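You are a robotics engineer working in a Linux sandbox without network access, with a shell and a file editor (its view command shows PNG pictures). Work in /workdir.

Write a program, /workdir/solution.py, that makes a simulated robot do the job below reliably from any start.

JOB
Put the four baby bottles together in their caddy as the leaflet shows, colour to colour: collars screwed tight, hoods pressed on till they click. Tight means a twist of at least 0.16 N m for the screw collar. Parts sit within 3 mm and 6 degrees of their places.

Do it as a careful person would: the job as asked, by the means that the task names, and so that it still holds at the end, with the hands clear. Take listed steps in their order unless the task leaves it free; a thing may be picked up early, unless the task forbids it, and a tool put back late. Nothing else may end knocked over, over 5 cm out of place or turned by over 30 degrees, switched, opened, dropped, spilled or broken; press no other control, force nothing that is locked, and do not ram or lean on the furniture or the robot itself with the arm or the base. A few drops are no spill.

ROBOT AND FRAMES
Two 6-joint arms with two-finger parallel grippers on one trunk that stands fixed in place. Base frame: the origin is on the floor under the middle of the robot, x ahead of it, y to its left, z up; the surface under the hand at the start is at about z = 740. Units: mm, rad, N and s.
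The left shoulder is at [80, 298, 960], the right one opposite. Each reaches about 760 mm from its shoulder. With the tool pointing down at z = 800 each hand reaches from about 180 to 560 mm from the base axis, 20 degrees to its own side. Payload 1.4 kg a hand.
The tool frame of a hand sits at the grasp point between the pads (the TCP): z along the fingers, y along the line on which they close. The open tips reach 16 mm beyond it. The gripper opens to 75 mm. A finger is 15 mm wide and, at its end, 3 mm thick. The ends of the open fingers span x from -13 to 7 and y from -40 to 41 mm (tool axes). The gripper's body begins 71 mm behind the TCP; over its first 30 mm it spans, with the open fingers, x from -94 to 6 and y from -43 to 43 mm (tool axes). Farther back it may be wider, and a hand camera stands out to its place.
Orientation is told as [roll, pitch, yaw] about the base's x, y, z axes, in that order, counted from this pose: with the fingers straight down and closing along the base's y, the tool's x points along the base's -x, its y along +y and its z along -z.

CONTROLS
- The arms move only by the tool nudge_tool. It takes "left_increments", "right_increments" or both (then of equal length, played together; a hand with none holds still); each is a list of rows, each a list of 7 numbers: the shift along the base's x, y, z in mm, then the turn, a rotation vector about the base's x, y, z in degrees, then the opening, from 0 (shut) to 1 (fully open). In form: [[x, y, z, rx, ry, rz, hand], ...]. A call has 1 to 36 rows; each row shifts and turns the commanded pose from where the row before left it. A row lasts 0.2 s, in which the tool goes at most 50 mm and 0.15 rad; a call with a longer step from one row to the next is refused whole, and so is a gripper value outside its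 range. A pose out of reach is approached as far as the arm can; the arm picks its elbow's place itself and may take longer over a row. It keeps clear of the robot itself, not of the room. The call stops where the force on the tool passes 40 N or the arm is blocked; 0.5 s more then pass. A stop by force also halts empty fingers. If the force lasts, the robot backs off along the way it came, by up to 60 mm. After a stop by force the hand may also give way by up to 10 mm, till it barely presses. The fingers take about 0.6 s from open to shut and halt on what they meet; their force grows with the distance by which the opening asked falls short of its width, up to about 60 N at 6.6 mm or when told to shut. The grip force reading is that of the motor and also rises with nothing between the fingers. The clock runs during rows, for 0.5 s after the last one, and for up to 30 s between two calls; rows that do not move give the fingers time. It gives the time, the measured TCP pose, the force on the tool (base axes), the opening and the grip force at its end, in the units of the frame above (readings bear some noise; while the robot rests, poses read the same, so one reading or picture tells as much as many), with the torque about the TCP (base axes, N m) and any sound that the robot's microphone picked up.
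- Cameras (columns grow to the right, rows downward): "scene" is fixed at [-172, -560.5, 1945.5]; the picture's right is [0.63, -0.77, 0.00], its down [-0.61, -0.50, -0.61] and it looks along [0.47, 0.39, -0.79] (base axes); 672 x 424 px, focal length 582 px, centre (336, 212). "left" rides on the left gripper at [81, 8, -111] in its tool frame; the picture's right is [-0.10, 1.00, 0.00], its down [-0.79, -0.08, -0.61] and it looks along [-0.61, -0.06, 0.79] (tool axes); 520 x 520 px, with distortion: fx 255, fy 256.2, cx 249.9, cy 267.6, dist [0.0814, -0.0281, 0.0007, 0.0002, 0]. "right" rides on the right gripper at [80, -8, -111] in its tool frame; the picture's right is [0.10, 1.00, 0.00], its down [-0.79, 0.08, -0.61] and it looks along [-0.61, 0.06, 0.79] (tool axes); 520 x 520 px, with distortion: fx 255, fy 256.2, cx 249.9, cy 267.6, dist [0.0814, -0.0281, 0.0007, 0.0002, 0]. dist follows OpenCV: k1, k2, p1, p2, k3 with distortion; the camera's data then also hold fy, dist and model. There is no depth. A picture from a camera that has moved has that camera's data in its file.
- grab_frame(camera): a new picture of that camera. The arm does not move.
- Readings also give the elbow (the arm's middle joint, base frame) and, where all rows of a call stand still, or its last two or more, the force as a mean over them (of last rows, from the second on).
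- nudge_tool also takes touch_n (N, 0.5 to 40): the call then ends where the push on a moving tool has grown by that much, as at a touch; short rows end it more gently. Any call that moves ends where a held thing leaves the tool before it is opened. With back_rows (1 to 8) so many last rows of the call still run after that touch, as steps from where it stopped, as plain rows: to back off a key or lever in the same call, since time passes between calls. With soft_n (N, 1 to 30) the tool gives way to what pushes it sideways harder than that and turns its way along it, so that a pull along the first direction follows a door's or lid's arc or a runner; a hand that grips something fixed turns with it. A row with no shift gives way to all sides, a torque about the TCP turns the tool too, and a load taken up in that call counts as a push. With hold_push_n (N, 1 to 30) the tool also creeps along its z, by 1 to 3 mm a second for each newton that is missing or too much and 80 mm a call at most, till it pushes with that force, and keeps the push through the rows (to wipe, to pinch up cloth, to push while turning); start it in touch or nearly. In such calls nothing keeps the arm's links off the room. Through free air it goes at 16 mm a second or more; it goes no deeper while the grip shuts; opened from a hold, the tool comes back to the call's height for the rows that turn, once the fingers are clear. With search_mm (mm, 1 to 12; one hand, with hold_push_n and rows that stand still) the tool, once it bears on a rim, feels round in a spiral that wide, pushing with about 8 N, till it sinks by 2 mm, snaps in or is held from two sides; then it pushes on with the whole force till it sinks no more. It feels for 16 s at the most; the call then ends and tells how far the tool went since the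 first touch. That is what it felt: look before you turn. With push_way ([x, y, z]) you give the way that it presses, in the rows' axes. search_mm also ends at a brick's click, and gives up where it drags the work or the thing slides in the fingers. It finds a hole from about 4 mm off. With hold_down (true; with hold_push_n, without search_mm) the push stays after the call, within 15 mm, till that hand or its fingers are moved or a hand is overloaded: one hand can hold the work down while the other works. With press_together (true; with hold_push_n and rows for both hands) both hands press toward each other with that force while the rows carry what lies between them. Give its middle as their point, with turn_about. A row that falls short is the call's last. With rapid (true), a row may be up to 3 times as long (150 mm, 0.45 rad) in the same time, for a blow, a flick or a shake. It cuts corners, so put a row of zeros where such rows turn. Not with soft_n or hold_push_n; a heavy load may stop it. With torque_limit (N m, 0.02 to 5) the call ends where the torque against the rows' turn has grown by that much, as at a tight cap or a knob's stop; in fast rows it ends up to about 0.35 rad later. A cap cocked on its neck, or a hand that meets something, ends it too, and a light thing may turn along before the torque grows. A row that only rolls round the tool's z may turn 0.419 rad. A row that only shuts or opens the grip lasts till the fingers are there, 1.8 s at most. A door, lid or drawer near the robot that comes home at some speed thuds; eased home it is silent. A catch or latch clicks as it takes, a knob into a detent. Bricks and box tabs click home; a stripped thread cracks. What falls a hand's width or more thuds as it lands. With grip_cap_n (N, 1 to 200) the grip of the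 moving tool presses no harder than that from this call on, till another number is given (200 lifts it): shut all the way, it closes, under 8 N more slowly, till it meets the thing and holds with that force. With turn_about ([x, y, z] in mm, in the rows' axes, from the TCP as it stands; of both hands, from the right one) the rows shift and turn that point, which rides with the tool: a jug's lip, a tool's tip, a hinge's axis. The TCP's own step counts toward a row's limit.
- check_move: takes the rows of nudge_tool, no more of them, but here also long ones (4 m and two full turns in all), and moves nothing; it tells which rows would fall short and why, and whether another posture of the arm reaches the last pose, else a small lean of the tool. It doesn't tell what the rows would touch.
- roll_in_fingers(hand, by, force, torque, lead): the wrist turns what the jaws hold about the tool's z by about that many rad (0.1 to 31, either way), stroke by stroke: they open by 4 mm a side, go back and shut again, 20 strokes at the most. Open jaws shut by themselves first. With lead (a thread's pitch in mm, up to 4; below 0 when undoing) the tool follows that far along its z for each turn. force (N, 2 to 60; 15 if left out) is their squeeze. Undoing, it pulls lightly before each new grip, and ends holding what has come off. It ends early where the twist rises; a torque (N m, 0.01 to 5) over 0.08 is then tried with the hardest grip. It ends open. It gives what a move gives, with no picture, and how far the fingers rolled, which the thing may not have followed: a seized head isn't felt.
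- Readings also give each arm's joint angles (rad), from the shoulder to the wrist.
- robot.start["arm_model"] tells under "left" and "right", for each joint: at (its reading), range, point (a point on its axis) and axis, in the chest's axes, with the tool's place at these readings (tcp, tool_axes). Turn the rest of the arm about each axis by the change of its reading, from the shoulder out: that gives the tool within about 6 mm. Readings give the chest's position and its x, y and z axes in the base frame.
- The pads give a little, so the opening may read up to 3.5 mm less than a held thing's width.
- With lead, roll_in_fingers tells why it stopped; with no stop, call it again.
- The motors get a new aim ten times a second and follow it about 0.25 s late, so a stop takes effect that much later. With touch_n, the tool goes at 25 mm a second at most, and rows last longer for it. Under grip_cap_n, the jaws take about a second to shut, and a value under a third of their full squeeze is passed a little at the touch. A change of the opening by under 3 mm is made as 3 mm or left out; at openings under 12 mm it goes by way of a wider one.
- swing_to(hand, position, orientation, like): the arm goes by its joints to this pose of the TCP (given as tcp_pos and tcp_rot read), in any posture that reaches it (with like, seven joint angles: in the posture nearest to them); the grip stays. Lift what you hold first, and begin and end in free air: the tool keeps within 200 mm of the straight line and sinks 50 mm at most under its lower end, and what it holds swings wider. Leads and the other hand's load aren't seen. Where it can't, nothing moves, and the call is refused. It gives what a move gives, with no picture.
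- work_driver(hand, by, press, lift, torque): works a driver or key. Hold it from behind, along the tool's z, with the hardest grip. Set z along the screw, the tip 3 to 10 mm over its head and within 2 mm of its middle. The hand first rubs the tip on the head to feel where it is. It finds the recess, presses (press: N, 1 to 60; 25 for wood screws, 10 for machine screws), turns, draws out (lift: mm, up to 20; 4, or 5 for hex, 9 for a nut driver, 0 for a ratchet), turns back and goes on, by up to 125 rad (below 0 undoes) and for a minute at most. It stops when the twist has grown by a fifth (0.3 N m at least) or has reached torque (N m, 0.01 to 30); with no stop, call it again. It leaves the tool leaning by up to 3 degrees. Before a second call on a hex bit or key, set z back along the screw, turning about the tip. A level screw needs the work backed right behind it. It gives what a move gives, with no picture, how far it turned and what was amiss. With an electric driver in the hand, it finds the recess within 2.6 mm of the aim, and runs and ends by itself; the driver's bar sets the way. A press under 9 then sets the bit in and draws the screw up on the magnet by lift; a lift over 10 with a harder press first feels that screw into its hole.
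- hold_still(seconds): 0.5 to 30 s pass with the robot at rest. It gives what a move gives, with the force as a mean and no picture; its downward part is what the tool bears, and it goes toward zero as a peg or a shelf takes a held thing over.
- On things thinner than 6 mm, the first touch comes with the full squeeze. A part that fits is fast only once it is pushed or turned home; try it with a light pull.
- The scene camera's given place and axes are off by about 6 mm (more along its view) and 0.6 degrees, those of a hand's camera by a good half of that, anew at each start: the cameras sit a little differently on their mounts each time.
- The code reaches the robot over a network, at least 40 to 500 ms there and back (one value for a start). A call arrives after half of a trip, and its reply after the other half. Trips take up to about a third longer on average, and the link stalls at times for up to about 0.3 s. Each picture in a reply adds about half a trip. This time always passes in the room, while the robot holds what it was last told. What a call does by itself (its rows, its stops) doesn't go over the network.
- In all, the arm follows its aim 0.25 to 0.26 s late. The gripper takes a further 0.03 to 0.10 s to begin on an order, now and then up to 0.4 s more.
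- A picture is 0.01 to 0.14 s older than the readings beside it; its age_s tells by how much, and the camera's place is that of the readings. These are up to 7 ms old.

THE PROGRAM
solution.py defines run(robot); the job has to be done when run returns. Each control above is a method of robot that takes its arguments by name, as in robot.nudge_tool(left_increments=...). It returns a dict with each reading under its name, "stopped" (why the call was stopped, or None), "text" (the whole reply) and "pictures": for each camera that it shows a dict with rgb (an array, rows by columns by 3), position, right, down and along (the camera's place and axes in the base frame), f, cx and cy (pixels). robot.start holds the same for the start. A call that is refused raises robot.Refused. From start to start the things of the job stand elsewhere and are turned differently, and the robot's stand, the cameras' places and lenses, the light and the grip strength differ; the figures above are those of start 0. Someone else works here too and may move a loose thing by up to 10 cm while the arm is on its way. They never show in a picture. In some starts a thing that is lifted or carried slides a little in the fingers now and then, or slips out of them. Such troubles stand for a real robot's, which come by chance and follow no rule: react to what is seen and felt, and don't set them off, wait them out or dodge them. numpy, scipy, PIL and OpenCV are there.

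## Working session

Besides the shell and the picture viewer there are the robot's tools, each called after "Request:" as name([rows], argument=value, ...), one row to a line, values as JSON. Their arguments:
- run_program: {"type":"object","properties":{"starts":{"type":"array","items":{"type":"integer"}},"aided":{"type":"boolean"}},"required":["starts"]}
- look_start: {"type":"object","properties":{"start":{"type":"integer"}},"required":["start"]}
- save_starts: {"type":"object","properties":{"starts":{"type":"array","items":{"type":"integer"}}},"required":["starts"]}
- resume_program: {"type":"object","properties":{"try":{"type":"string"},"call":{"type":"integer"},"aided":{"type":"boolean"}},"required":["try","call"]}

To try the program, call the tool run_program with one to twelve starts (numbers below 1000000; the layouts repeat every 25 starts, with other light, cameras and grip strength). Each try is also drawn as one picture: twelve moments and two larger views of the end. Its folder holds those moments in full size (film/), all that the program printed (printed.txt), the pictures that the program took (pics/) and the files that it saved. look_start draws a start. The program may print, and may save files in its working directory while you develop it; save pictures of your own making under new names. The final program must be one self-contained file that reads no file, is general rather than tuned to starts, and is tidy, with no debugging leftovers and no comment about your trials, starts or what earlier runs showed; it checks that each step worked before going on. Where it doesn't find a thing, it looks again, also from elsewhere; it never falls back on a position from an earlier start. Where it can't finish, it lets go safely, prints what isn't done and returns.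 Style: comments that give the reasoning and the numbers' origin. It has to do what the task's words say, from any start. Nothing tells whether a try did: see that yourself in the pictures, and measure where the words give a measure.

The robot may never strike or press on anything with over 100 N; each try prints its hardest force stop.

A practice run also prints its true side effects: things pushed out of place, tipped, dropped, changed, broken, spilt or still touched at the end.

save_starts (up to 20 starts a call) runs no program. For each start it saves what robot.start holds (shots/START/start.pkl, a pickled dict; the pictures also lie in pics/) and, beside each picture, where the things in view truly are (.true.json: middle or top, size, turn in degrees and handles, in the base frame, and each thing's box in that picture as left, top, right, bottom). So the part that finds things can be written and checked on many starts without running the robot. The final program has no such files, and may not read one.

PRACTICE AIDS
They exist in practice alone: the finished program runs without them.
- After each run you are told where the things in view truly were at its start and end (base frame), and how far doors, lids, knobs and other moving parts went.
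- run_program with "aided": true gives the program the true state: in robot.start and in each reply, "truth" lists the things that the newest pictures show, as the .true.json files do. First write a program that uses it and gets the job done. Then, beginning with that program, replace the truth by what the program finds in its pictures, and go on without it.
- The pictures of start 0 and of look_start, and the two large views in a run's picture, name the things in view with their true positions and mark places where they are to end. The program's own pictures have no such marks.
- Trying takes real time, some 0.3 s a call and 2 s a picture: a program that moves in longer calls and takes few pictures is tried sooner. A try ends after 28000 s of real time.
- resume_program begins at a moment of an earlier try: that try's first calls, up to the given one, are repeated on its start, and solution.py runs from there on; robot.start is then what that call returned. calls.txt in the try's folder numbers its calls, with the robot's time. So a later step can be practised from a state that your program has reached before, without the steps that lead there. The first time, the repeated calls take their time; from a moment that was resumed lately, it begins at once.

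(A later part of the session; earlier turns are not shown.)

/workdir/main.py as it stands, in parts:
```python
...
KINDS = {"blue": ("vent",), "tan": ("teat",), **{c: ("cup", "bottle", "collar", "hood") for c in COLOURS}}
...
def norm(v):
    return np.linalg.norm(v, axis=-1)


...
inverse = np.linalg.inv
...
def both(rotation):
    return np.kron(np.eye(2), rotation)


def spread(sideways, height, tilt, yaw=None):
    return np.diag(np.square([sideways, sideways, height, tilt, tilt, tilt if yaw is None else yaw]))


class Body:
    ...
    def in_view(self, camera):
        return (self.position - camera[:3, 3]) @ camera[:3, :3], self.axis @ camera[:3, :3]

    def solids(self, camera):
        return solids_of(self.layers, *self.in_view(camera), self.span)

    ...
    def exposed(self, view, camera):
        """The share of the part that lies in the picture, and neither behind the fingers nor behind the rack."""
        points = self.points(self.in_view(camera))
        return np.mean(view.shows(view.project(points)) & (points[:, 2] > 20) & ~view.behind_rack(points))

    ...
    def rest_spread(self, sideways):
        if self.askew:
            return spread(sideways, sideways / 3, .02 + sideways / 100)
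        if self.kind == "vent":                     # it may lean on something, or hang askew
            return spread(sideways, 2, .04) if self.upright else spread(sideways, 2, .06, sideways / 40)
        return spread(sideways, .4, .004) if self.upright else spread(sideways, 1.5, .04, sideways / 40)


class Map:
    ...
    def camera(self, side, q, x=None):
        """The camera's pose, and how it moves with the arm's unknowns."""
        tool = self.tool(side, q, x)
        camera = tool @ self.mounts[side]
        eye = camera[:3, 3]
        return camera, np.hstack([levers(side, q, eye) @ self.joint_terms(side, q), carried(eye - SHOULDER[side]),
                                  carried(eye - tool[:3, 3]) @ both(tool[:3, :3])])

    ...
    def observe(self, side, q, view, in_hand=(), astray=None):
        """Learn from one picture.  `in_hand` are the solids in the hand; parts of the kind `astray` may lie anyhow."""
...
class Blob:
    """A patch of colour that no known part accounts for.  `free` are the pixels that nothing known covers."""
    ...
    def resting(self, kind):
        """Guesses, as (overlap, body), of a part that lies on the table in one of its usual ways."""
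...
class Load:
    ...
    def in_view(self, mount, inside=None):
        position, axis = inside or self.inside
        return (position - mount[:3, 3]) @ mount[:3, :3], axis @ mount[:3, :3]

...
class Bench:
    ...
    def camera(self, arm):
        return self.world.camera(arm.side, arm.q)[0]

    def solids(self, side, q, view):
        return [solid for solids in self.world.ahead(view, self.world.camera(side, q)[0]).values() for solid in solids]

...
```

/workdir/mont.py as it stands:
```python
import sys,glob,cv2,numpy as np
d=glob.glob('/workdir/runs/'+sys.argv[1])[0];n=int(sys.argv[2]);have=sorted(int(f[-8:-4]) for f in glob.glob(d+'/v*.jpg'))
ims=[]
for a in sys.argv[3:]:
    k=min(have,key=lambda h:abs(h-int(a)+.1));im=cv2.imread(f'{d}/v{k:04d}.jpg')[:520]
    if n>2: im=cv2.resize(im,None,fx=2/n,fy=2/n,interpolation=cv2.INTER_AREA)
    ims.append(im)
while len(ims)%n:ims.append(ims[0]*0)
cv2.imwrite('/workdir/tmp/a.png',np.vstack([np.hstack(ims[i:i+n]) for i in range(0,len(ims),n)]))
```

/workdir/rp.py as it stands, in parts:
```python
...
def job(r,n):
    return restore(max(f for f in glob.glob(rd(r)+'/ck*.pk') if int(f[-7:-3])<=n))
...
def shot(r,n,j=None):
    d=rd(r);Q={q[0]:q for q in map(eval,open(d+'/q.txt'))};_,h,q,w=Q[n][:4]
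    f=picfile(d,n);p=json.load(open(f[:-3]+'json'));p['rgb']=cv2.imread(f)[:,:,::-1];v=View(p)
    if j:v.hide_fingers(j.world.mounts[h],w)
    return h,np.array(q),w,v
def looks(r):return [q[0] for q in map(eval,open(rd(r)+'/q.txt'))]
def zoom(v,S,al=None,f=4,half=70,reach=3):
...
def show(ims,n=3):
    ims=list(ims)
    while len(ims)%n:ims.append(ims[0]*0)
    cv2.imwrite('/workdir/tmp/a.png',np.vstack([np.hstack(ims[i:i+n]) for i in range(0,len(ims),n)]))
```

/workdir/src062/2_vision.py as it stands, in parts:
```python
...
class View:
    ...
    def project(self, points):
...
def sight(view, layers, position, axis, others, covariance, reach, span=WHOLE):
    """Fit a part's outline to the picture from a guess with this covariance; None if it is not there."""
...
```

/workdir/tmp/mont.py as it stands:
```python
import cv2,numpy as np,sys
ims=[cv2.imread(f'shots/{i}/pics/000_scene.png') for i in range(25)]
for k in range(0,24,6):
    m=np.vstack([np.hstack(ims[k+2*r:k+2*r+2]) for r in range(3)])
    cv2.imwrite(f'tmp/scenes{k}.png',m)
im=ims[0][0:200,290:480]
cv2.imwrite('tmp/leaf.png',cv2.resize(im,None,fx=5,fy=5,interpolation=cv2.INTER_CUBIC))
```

```bash
cd /workdir && cat > tmp/t.py <<'E'
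from rp import *
ims=[]
for r,end in ('063_start31',101),('063_start26',91):
    j0=job(r,end);cup=[b for b in j0.world.bodies if b.kind=='cup' and b.colour=='yellow'][0];k=0
    for n in [n for n in looks(r) if 36<n<=end]:
        j=job(r,36);side,q,w,v=shot(r,n,j);W=j.world;cam=W.camera(side,q)[0];v.in_rack=inverse(j.ground.rack)@cam
        if cup.exposed(v,cam)<.95:continue
        S=cup.solids(cam);c=v.project(S[0].middle[None])[0]
        f=Blob.recognise;txt=[]
        def rec(s,others,doubt,astray,exp):
            res=f(s,others,doubt,astray,exp)
            if s.colour=='yellow' and norm(s.centre-c)<40:
                G=sorted([g for kind in KINDS['yellow'] for g in s.resting(kind)],key=lambda g:-g[0])
                t=f'area {s.area:.0f} '+' '.join(f'{b.kind}:{o:.2f}' for o,b in G)
                for o,b in G:
                    if b.kind=='cup':
                        into=both(s.camera[:3,:3].T);cv=b.rest_spread(8)+spread(0,1.5+300*doubt,.02+doubt)
                        g=sight(s.view,b.layers,*b.in_view(s.camera),others,into@cv@into.T,6,b.span);t+=f' sight {g and (round(g.support,2),int(g.count))}'
                txt.append(t+f' -> {res[0] and res[0].kind}')
            return res
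        Blob.recognise=rec;W.observe(side,q,v,[],None);Blob.recognise=f
        print(r[-2:],n,round(norm(S[0].middle)),txt)
        if k<4:
            k+=1;a=zoom(v,S,f=4,half=45);m=cv2.warpAffine(v.masks['yellow']*255,np.array([[4,0,4*(45-c[0])],[0,4,4*(45-c[1])]],np.float32),(360,360))
            a[(m>127)&(cv2.erode(m,np.ones((3,3)))<=127)]=(255,0,0);ims.append(a)
show(ims,4)
E
./py tmp/t.py; sed -n '1,66p' src/2_vision.py
```

```text
31 88 375 ['area 700 bottle:0.43 collar:0.38 -> None', 'area 834 bottle:0.43 collar:0.25 cup:0.10 sight None -> None']
31 99 464 ['area 735 cup:0.78 hood:0.60 bottle:0.46 collar:0.30 sight (np.float64(0.81), 67) -> cup']
26 49 457 ['area 164 bottle:0.42 collar:0.12 -> None', 'area 231 collar:0.44 cup:0.32 sight None -> None']
26 51 362 ['area 422  -> None', 'area 687 bottle:0.43 collar:0.25 cup:0.09 sight None -> None']
26 63 349 ['area 1087 cup:0.30 hood:0.21 collar:0.17 bottle:0.07 sight (np.float64(0.7), 85) -> None']
26 70 493 ['area 174 bottle:0.56 collar:0.22 -> None', 'area 198 collar:0.51 cup:0.43 sight None -> None']
26 82 502 ['area 139 bottle:0.57 collar:0.19 -> None', 'area 176 collar:0.51 cup:0.47 sight None -> None']
26 89 381 ['area 1189 cup:0.64 hood:0.40 collar:0.16 bottle:0.13 sight (np.float64(0.74), 75) -> cup']
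26 91 349 ['area 711  -> None', 'area 980 bottle:0.39 collar:0.22 cup:0.08 sight None -> None']

# --------------------------------------------------------------------------- pictures

# The hand cameras as the task gives them: place, and the picture's right and viewing way.
MOUNT = {side: pose(np.c_[right, cross(way, right), way], (80.5, 7.7 * sign, -110.5))
         for side, sign in SIDE.items()
         for right, way in [(unit(np.array([-.098 * sign, .9952, 0])), unit(np.array([-.609, -.06 * sign, .791])))]}
ROWS = 348                                          # under this row the gripper fills the picture
# A finger's outline as its camera sees it: x, depth behind the gripping face, z (tool axes).
FINGER = np.array([(-41, 0, -36.2), (-7.1, 0, 14.8), (6.5, 0, 14.8), (6.5, 2.7, 14.8), (9.4, 5.8, -15.7),
                   (9.4, 21.2, -52.5), (9.4, 23, -67)])


def finger_outline(sign, width):
    return FINGER * (1, sign, 1) + (0, sign * width / 2, 0)


def sample(image, pixels):
    pixels = pixels.astype(np.float32)
    return cv2.remap(image, pixels[..., 0], pixels[..., 1], cv2.INTER_LINEAR, borderMode=cv2.BORDER_REPLICATE)


def grow(mask, pixels):
    return cv2.dilate(mask, cv2.getStructuringElement(cv2.MORPH_ELLIPSE, (2 * pixels + 1,) * 2))


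def fill(canvas, pixels, value=1):
    """Paint the convex hull of these picture points, to a sixteenth of a pixel."""
    hull = cv2.convexHull(np.rint(np.clip(pixels, -2000, 2000) * 16).astype(np.int32))
    cv2.fillConvexPoly(canvas, hull, value, shift=4)


class View:
    """A hand camera's picture with its lens and colour masks.  Points are in the camera's axes."""

    def __init__(self, picture):
        image = picture["rgb"].astype(np.float32)
        grey = image[425:515, 170:340].reshape(-1, 3).mean(0)       # the gripper's housing
        self.image = np.ascontiguousarray(image[:ROWS] * (grey.mean() / grey), np.float32)
        hsv = cv2.cvtColor(cv2.GaussianBlur(self.image, (0, 0), .7) / 255, cv2.COLOR_RGB2HSV)
        hue, saturation, value = cv2.split(hsv)
        self.masks, self.soft = {}, {}
        for colour, (h0, h1, s0, s1, v0) in BANDS.items():
            mask = (hue > h0) & (hue < h1) & (saturation > s0) & (saturation <= s1) & (value > v0)
            self.masks[colour] = cv2.morphologyEx(mask.astype(np.uint8), cv2.MORPH_OPEN, np.ones((3, 3), np.uint8))
            self.soft[colour] = cv2.GaussianBlur(self.masks[colour].astype(np.float32), (0, 0), .8)
        self.pale = ((saturation < .22) & (value > .2)).astype(np.uint8)
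        self.wood = self.soft["wood"] = ((hue > 12) & (hue < 34) & (saturation > .25) & (value > .1)).astype(np.uint8)
        self.focal = np.array([picture["f"], picture["fy"]], float)
        self.centre = np.array([picture["cx"], picture["cy"]], float)
        self.dist = np.array(picture["dist"], float)
        self.hidden = self.blank()
        self.squeeze = np.zeros(3)                  # the line along which a soft part is squeezed
        self.in_rack = None                         # the camera's pose in the drying rack's axes, if that is known

    def blank(self):
        return np.zeros(self.image.shape[:2], np.uint8)

    def project(self, points):
        flat = points[..., :2] / np.maximum(points[..., 2:], 1.0)
        x, y = flat[..., 0], flat[..., 1]
        r2 = np.minimum(x * x + y * y, 2.6)         # the lens formula folds back beyond the corners
        k1, k2, p1, p2 = self.dist[:4]
        gain = 1 + k1 * r2 + k2 * r2 * r2
        return np.stack([x * gain + 2 * p1 * x * y + p2 * (r2 + 2 * x * x),
                         y * gain + 2 * p2 * x * y + p1 * (r2 + 2 * y * y)], -1) * self.focal + self.centre
```

View /workdir/tmp/a.png

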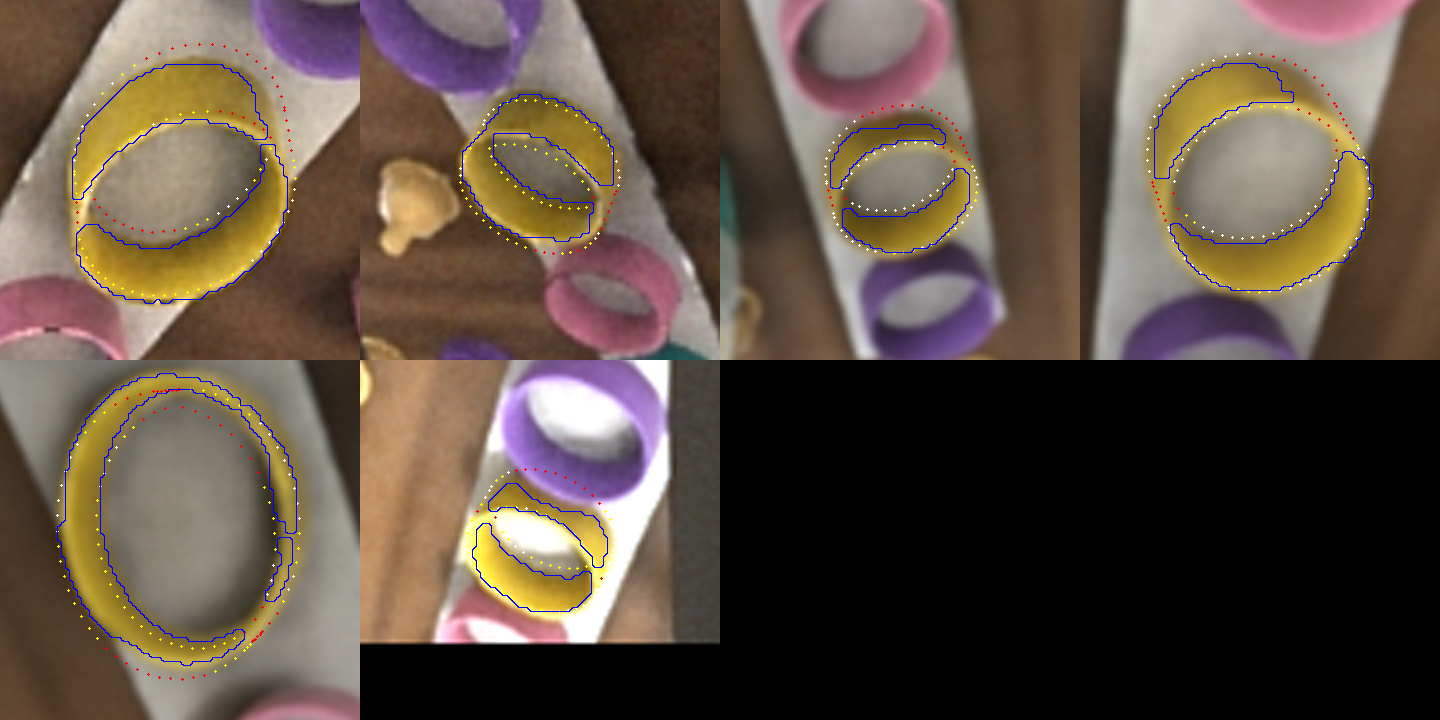

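```bash
cd /workdir && W=200 ./lg 063_start26 440 720 'TROUBLE|!!|seated|haul| caddy \[|take|put q|approach|STAND|SHIFT|make_room|set_aside' | uniq | cut -c1-180 | head -50
```

```text
 448 904 seated True [-2.6 0.7 100.3] blue vent [509.7 122. 848.4] t1 s2
 448 904 take grip 4.5 lean 18.0 open 52 cost 0.1 0.1 seat [481.5 -42.2 848.9] [0. 0. 1.]
 449 911 approach right tan teat [415.7 -479.8 740.4] t0 s15 q [-46. 59. 195. 19. 161. 0.]
 460 926 put q [57. 77. 116. 80. 158. -1.] [481.5 -42.2 848.9] [0. 0. 1.]
 490 989 seated False [-0.6 0. 106.6] tan teat [481.3 -42.2 854.] t14 s2a
 494 997 seated False [-0.6 0.3 106.8] tan teat [481.3 -41.9 854.2] t14 s4a
 494 997 take grip 4.5 lean 30.0 open 52 cost 0.1 0.2 seat [481.9 -42.2 848.8] [0. 0. 1.]
 495 1005 approach right tan teat [481.3 -41.9 854.2] t14 s4a q [57. 85. 101. 93. 161. 11.]
 499 1013 TROUBLE the tan teat is not where it was
 525 1070 seated False [-4.4 4.5 113.8] tan teat [477.5 -37.7 861.2] t14 s2a
 529 1077 seated False [-3.1 3.4 112.1] tan teat [478.8 -38.8 859.4] t14 s4a
 529 1077 take grip 4.5 lean 30.0 open 52 cost 0.2 0.2 seat [482. -42.2 848.9] [0. 0. 1.]
 529 1077 approach left tan teat [478.8 -38.8 859.4] t14 s4a q [60. 94. 86. 91. 136. 3.]
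 541 1099 put q [67. 79. 120. 58. 158. -0.] [482. -42.2 848.9] [0. 0. 1.]
 558 1126 seated False [-1.3 0.1 109.] tan teat [480.8 -42.1 856.2] t14 s2a
 562 1133 seated False [-1.3 0.1 109.] tan teat [480.9 -42.2 856.2] t14 s4a
 562 1133 take grip 4.5 lean 30.0 open 52 cost 0.1 0.2 seat [482.2 -42.3 848.7] [0. 0. 1.]
 563 1141 approach right tan teat [480.9 -42.2 856.2] t14 s4a q [56. 81. 106. 97. 177. 91.]
 567 1149 TROUBLE the tan teat is not where it was
 599 1225 TROUBLE a teat is missing
 622 1284 seated False [0.5 -0.7 106.9] tan teat [482.7 -43.1 854.1] t16 s2a
 626 1291 seated False [0.5 -0.7 106.9] tan teat [482.7 -43.1 854.1] t16 s2a
 626 1291 take grip 4.5 lean 24.0 open 52 cost 0.1 0.1 seat [482.2 -42.4 848.8] [0. 0. 1.]
 626 1291 approach right tan teat [482.7 -43.1 854.1] t16 s2a q [49. 83. 106. 91. 152. 50.]
 639 1315 put q [58. 61. 149. 47. 161. -1.] [482.2 -42.4 848.8] [0. 0. 1.]
 665 1365 seated True [-2.3 1.2 102.9] tan teat [480. -41.4 850.2] t0 s2
 665 1365 take grip 4.5 lean 48.0 open 52 cost 0.7 0.5 seat [495.5 38.6 849.] [0. 0. 1.]
 666 1372 approach right tan teat [657.9 -6.5 740.1] t1 s110 q [47. 124. 94. 3. 153. -10.]
 676 1389 put q [69. 61. 164. -0. 159. -3.] [495.5 38.6 849.] [0. 0. 1.]
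 716 1474 seated True [1.7 0.2 101.6] tan teat [497.2 38.9 849.1] t1 s2
 716 1474 take grip 4.5 lean 48.0 open 52 cost 0.9 0.5 seat [525.2 200.5 849.1] [0. 0. 1.]
 716 1474 approach left tan teat [543.5 -148.9 740.2] t0 s119 q [82. 136. 66. 33. 198. 38.]
```

```bash
cd /workdir && W=220 ./lg 063_start26 460 500 '.' | cut -c1-210; W=220 ./lg 063_start26 745 790 '.' | cut -c1-210; ./py mont.py 063_start26 4 486 490 492 497 499 565 567 570 757 762 766 770
```

```text
 460 926 look r n0 load ok in [5.8 -0. 22.3] a-18.6 w26.9 at [414.7 -480.3 760.3] T [15.3 2.3 0.7] tilt 0 0.59/46 0.98/52 | Xtan teat [415.7 -479.8 740.4] t0 s19 T [14.3 1.8 20.6] tilt 0
 460 926 put q [57. 77. 116. 80. 158. -1.] [481.5 -42.2 848.9] [0. 0. 1.]
 462 932 look r n7 sig [0.2 0.2 0.2] load ok in [6.2 0.1 22.4] a-19.8 w26.9 at [479.4 -41.6 881.1] T [13.6 3.6 -0.1] tilt 0 0.98/52 0.80/43 | +purple bottle [481.6 -42.2 747.4] t0 s22 T [11.4 3.2 0.6] tilt 0
 465 937 look r n7 sig [0.2 0.2 0.2] load UNSEEN in [6.2 0.1 22.4] a-19.8 w26.9 at [481.4 -42.7 861.2] T [13.2 3.8 -0.2] tilt 2 0.80/43 - | +purple bottle [481.7 -42.2 747.3] t0 s23 T [11.3 3.2 0.7] tilt 0
 468 945 settle 3 off [-0.2 -0. -0.3]
 469 945 look r n7 sig [0.2 0.2 0.2] load ok in [5.9 0. 22.4] a-19.3 w26.9 at [480.6 -42.3 860.7] T [13. 4.4 0.3] tilt 2 - 0.56/32 | +purple bottle [481.8 -42.2 747.3] t0 s24 T [11.2 3.2 0.7] tilt 0
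 473 949 look r n9 | +purple bottle [481.8 -42.2 747.3] t0 s25 T [11.2 3.2 0.7] tilt 0 | -tan teat [480.6 -42.3 848.8] t0 s1 T [22.4 6.3 5.9] tilt 15
 473 949 == fit teat real 510 wait 384
 473 949 search
 475 953 look r n6
 477 957 look r n7
 479 962 look r n9
 481 968 look r n1
 484 976 look l n2
 486 980 look l n8
 488 985 look l n14
 490 989 look l n10
 490 989 == fit teat real 531 wait 399
 490 989 seated False [-0.6 0. 106.6] tan teat [481.3 -42.2 854.] t14 s2a
 490 989 inspect [481.3 -42.2 854.]
 492 992 look l n9
 494 997 look l n9
 494 997 seated False [-0.6 0.3 106.8] tan teat [481.3 -41.9 854.2] t14 s4a
 494 997 search
 494 997 take grip 4.5 lean 30.0 open 52 cost 0.1 0.2 seat [481.9 -42.2 848.8] [0. 0. 1.]
 495 1005 approach right tan teat [481.3 -41.9 854.2] t14 s4a q [57. 85. 101. 93. 161. 11.]
 497 1010 look r n9 | -tan teat [481.3 -41.9 854.2] t14 s4a T [21.7 5.9 0.5] tilt 15
 499 1013 look r n9 | -tan teat [481.3 -41.9 854.2] t14 s4a T [21.8 5.9 0.5] tilt 15
 499 1013 TROUBLE the tan teat is not where it was
 500 1016 == fit teat real 543 wait 407
 500 1016 search
 747 1525 look l n6 | +teal bottle [525.4 200.8 747.6] t0 s81 T [10.6 3.2 0.4] tilt 0 | +tan teat [523.3 200.2 850.3] t1 s2 T [12.7 3.8 -0.3] tilt 0
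 747 1525 == fit teat real 809 wait 607
 747 1525 seated True [-2.1 -0.5 102.7] tan teat [523.3 200.2 850.3] t1 s2
 747 1525 seated True [-2.1 -0.5 102.7] tan teat [523.3 200.2 850.3] t1 s2
 747 1525 == fit teat real 809 wait 607
 747 1525 search
 747 1525 take grip 4.5 lean 48.0 open 52 cost 2.6 0.5 seat [513. 121.2 849.] [0. 0. 1.]
 748 1531 approach right tan teat [745.9 -344.5 739.8] t1 s64 q [-11. 143. 53. 28. 130. -32.]
 750 1536 look r n2 | +tan teat [745.9 -344.5 739.8] t1 s65 T [13.1 3.5 0.2] tilt 0
 753 1541 look r n1 | +tan teat [745.9 -344.5 739.8] t1 s66 T [13.1 3.5 0.2] tilt 0
 755 1544 look r n0 | -tan teat [745.9 -344.5 739.8] t1 s66 T [13.1 3.5 0.2] tilt 0
 759 1554 settle 4 off [-0.2 -1. 0.6]
 760 1554 look r n0 | -tan teat [745.9 -344.5 739.8] t1 s66 T [13.1 3.5 0.2] tilt 0
 761 1556 shut 26.7 3.4
 762 1558 line [-1.6 -1. -86.4] w 22.5
 763 1558 look r n0 load ok in [10.2 -0.7 14.9] a-54.2 w22.5 at [743.1 -346.7 755.2] T [14.1 7.7 -4.1] tilt 6 0.70/38 0.91/48 | Xtan teat [745.9 -344.5 739.8] t1 s66 T [11.3 5.5 11.3] tilt 6
 763 1558 put q [74. 81. 140. -10. 142. -16.] [513. 121.2 849.] [0. 0. 1.]
 765 1565 look r n3 sig [0.2 0.3 0.3] load UNSEEN in [10.2 -0.7 14.9] a-54.2 w22.5 at [510.9 118.2 878.1] T [21.1 17.8 -1.1] tilt 0 0.91/48 - | +pink bottle [512.9 121.2 747.5] t0 s82 T [10.1 3.8 0.5] tilt 0
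 767 1569 !! stopped in row 5 (right hand): the held thing left the tool; the commanded pose is now the measured one ['heard: thud']
 767 1569 TROUBLE the right arm stopped: stopped in row 5 (right hand): the held thing left the tool; the commanded pose is now the measured one
 769 1571 == fit teat real 829 wait 624
 769 1571 search
 772 1576 look r n7
 774 1580 look r n5
 777 1591 look l n7
 779 1595 look l n6
 779 1595 == fit teat real 840 wait 631
 779 1595 search
 779 1595 STAND_UP tan teat [725.9 153.6 760.6] t115 s2a
 779 1595 inspect [725.9 153.6 760.6]
 781 1614 look l n4
 783 1617 look l n4
 783 1617 TROUBLE there is no way to stand the tan teat up
 783 1617 == fit teat real 862 wait 637
 783 1617 search
 783 1617 STAND_UP tan teat [725.8 153.6 761.] t117 s4a
 783 1617 inspect [725.8 153.6 761.]
 785 1634 look l n4
 787 1639 look l n7
 787 1639 TROUBLE there is no way to stand the tan teat up
 787 1639 == fit teat real 883 wait 643
 787 1639 search
 787 1639 STAND_UP tan teat [725.7 153.7 760.7] t116 s6a
 787 1639 inspect [725.7 153.7 760.7]
 789 1658 look l n4
```

```bash
cd /workdir; wc -l src/*.py; ls
```

```text
   215 src/1_base.py
   390 src/2_vision.py
   490 src/3_map.py
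   214 src/4_room.py
   225 src/5_arm.py
   229 src/6_plan.py
   453 src/7_bench.py
   553 src/8_job.py
  2769 total
__pycache__
build.py
carries.py
crop.py
dev.py
devmain.py
e1.py
ed.py
inhand.py
kin.py
last.sh
lay.py
lg
loads.py
main.py
memwatch.sh
mont.py
pics
prof.pkl
py
rp.py
runs
shots
slides.py
solution.py
src
src053
src056
src062
start0
tmp
vis.py
wrap.py
```

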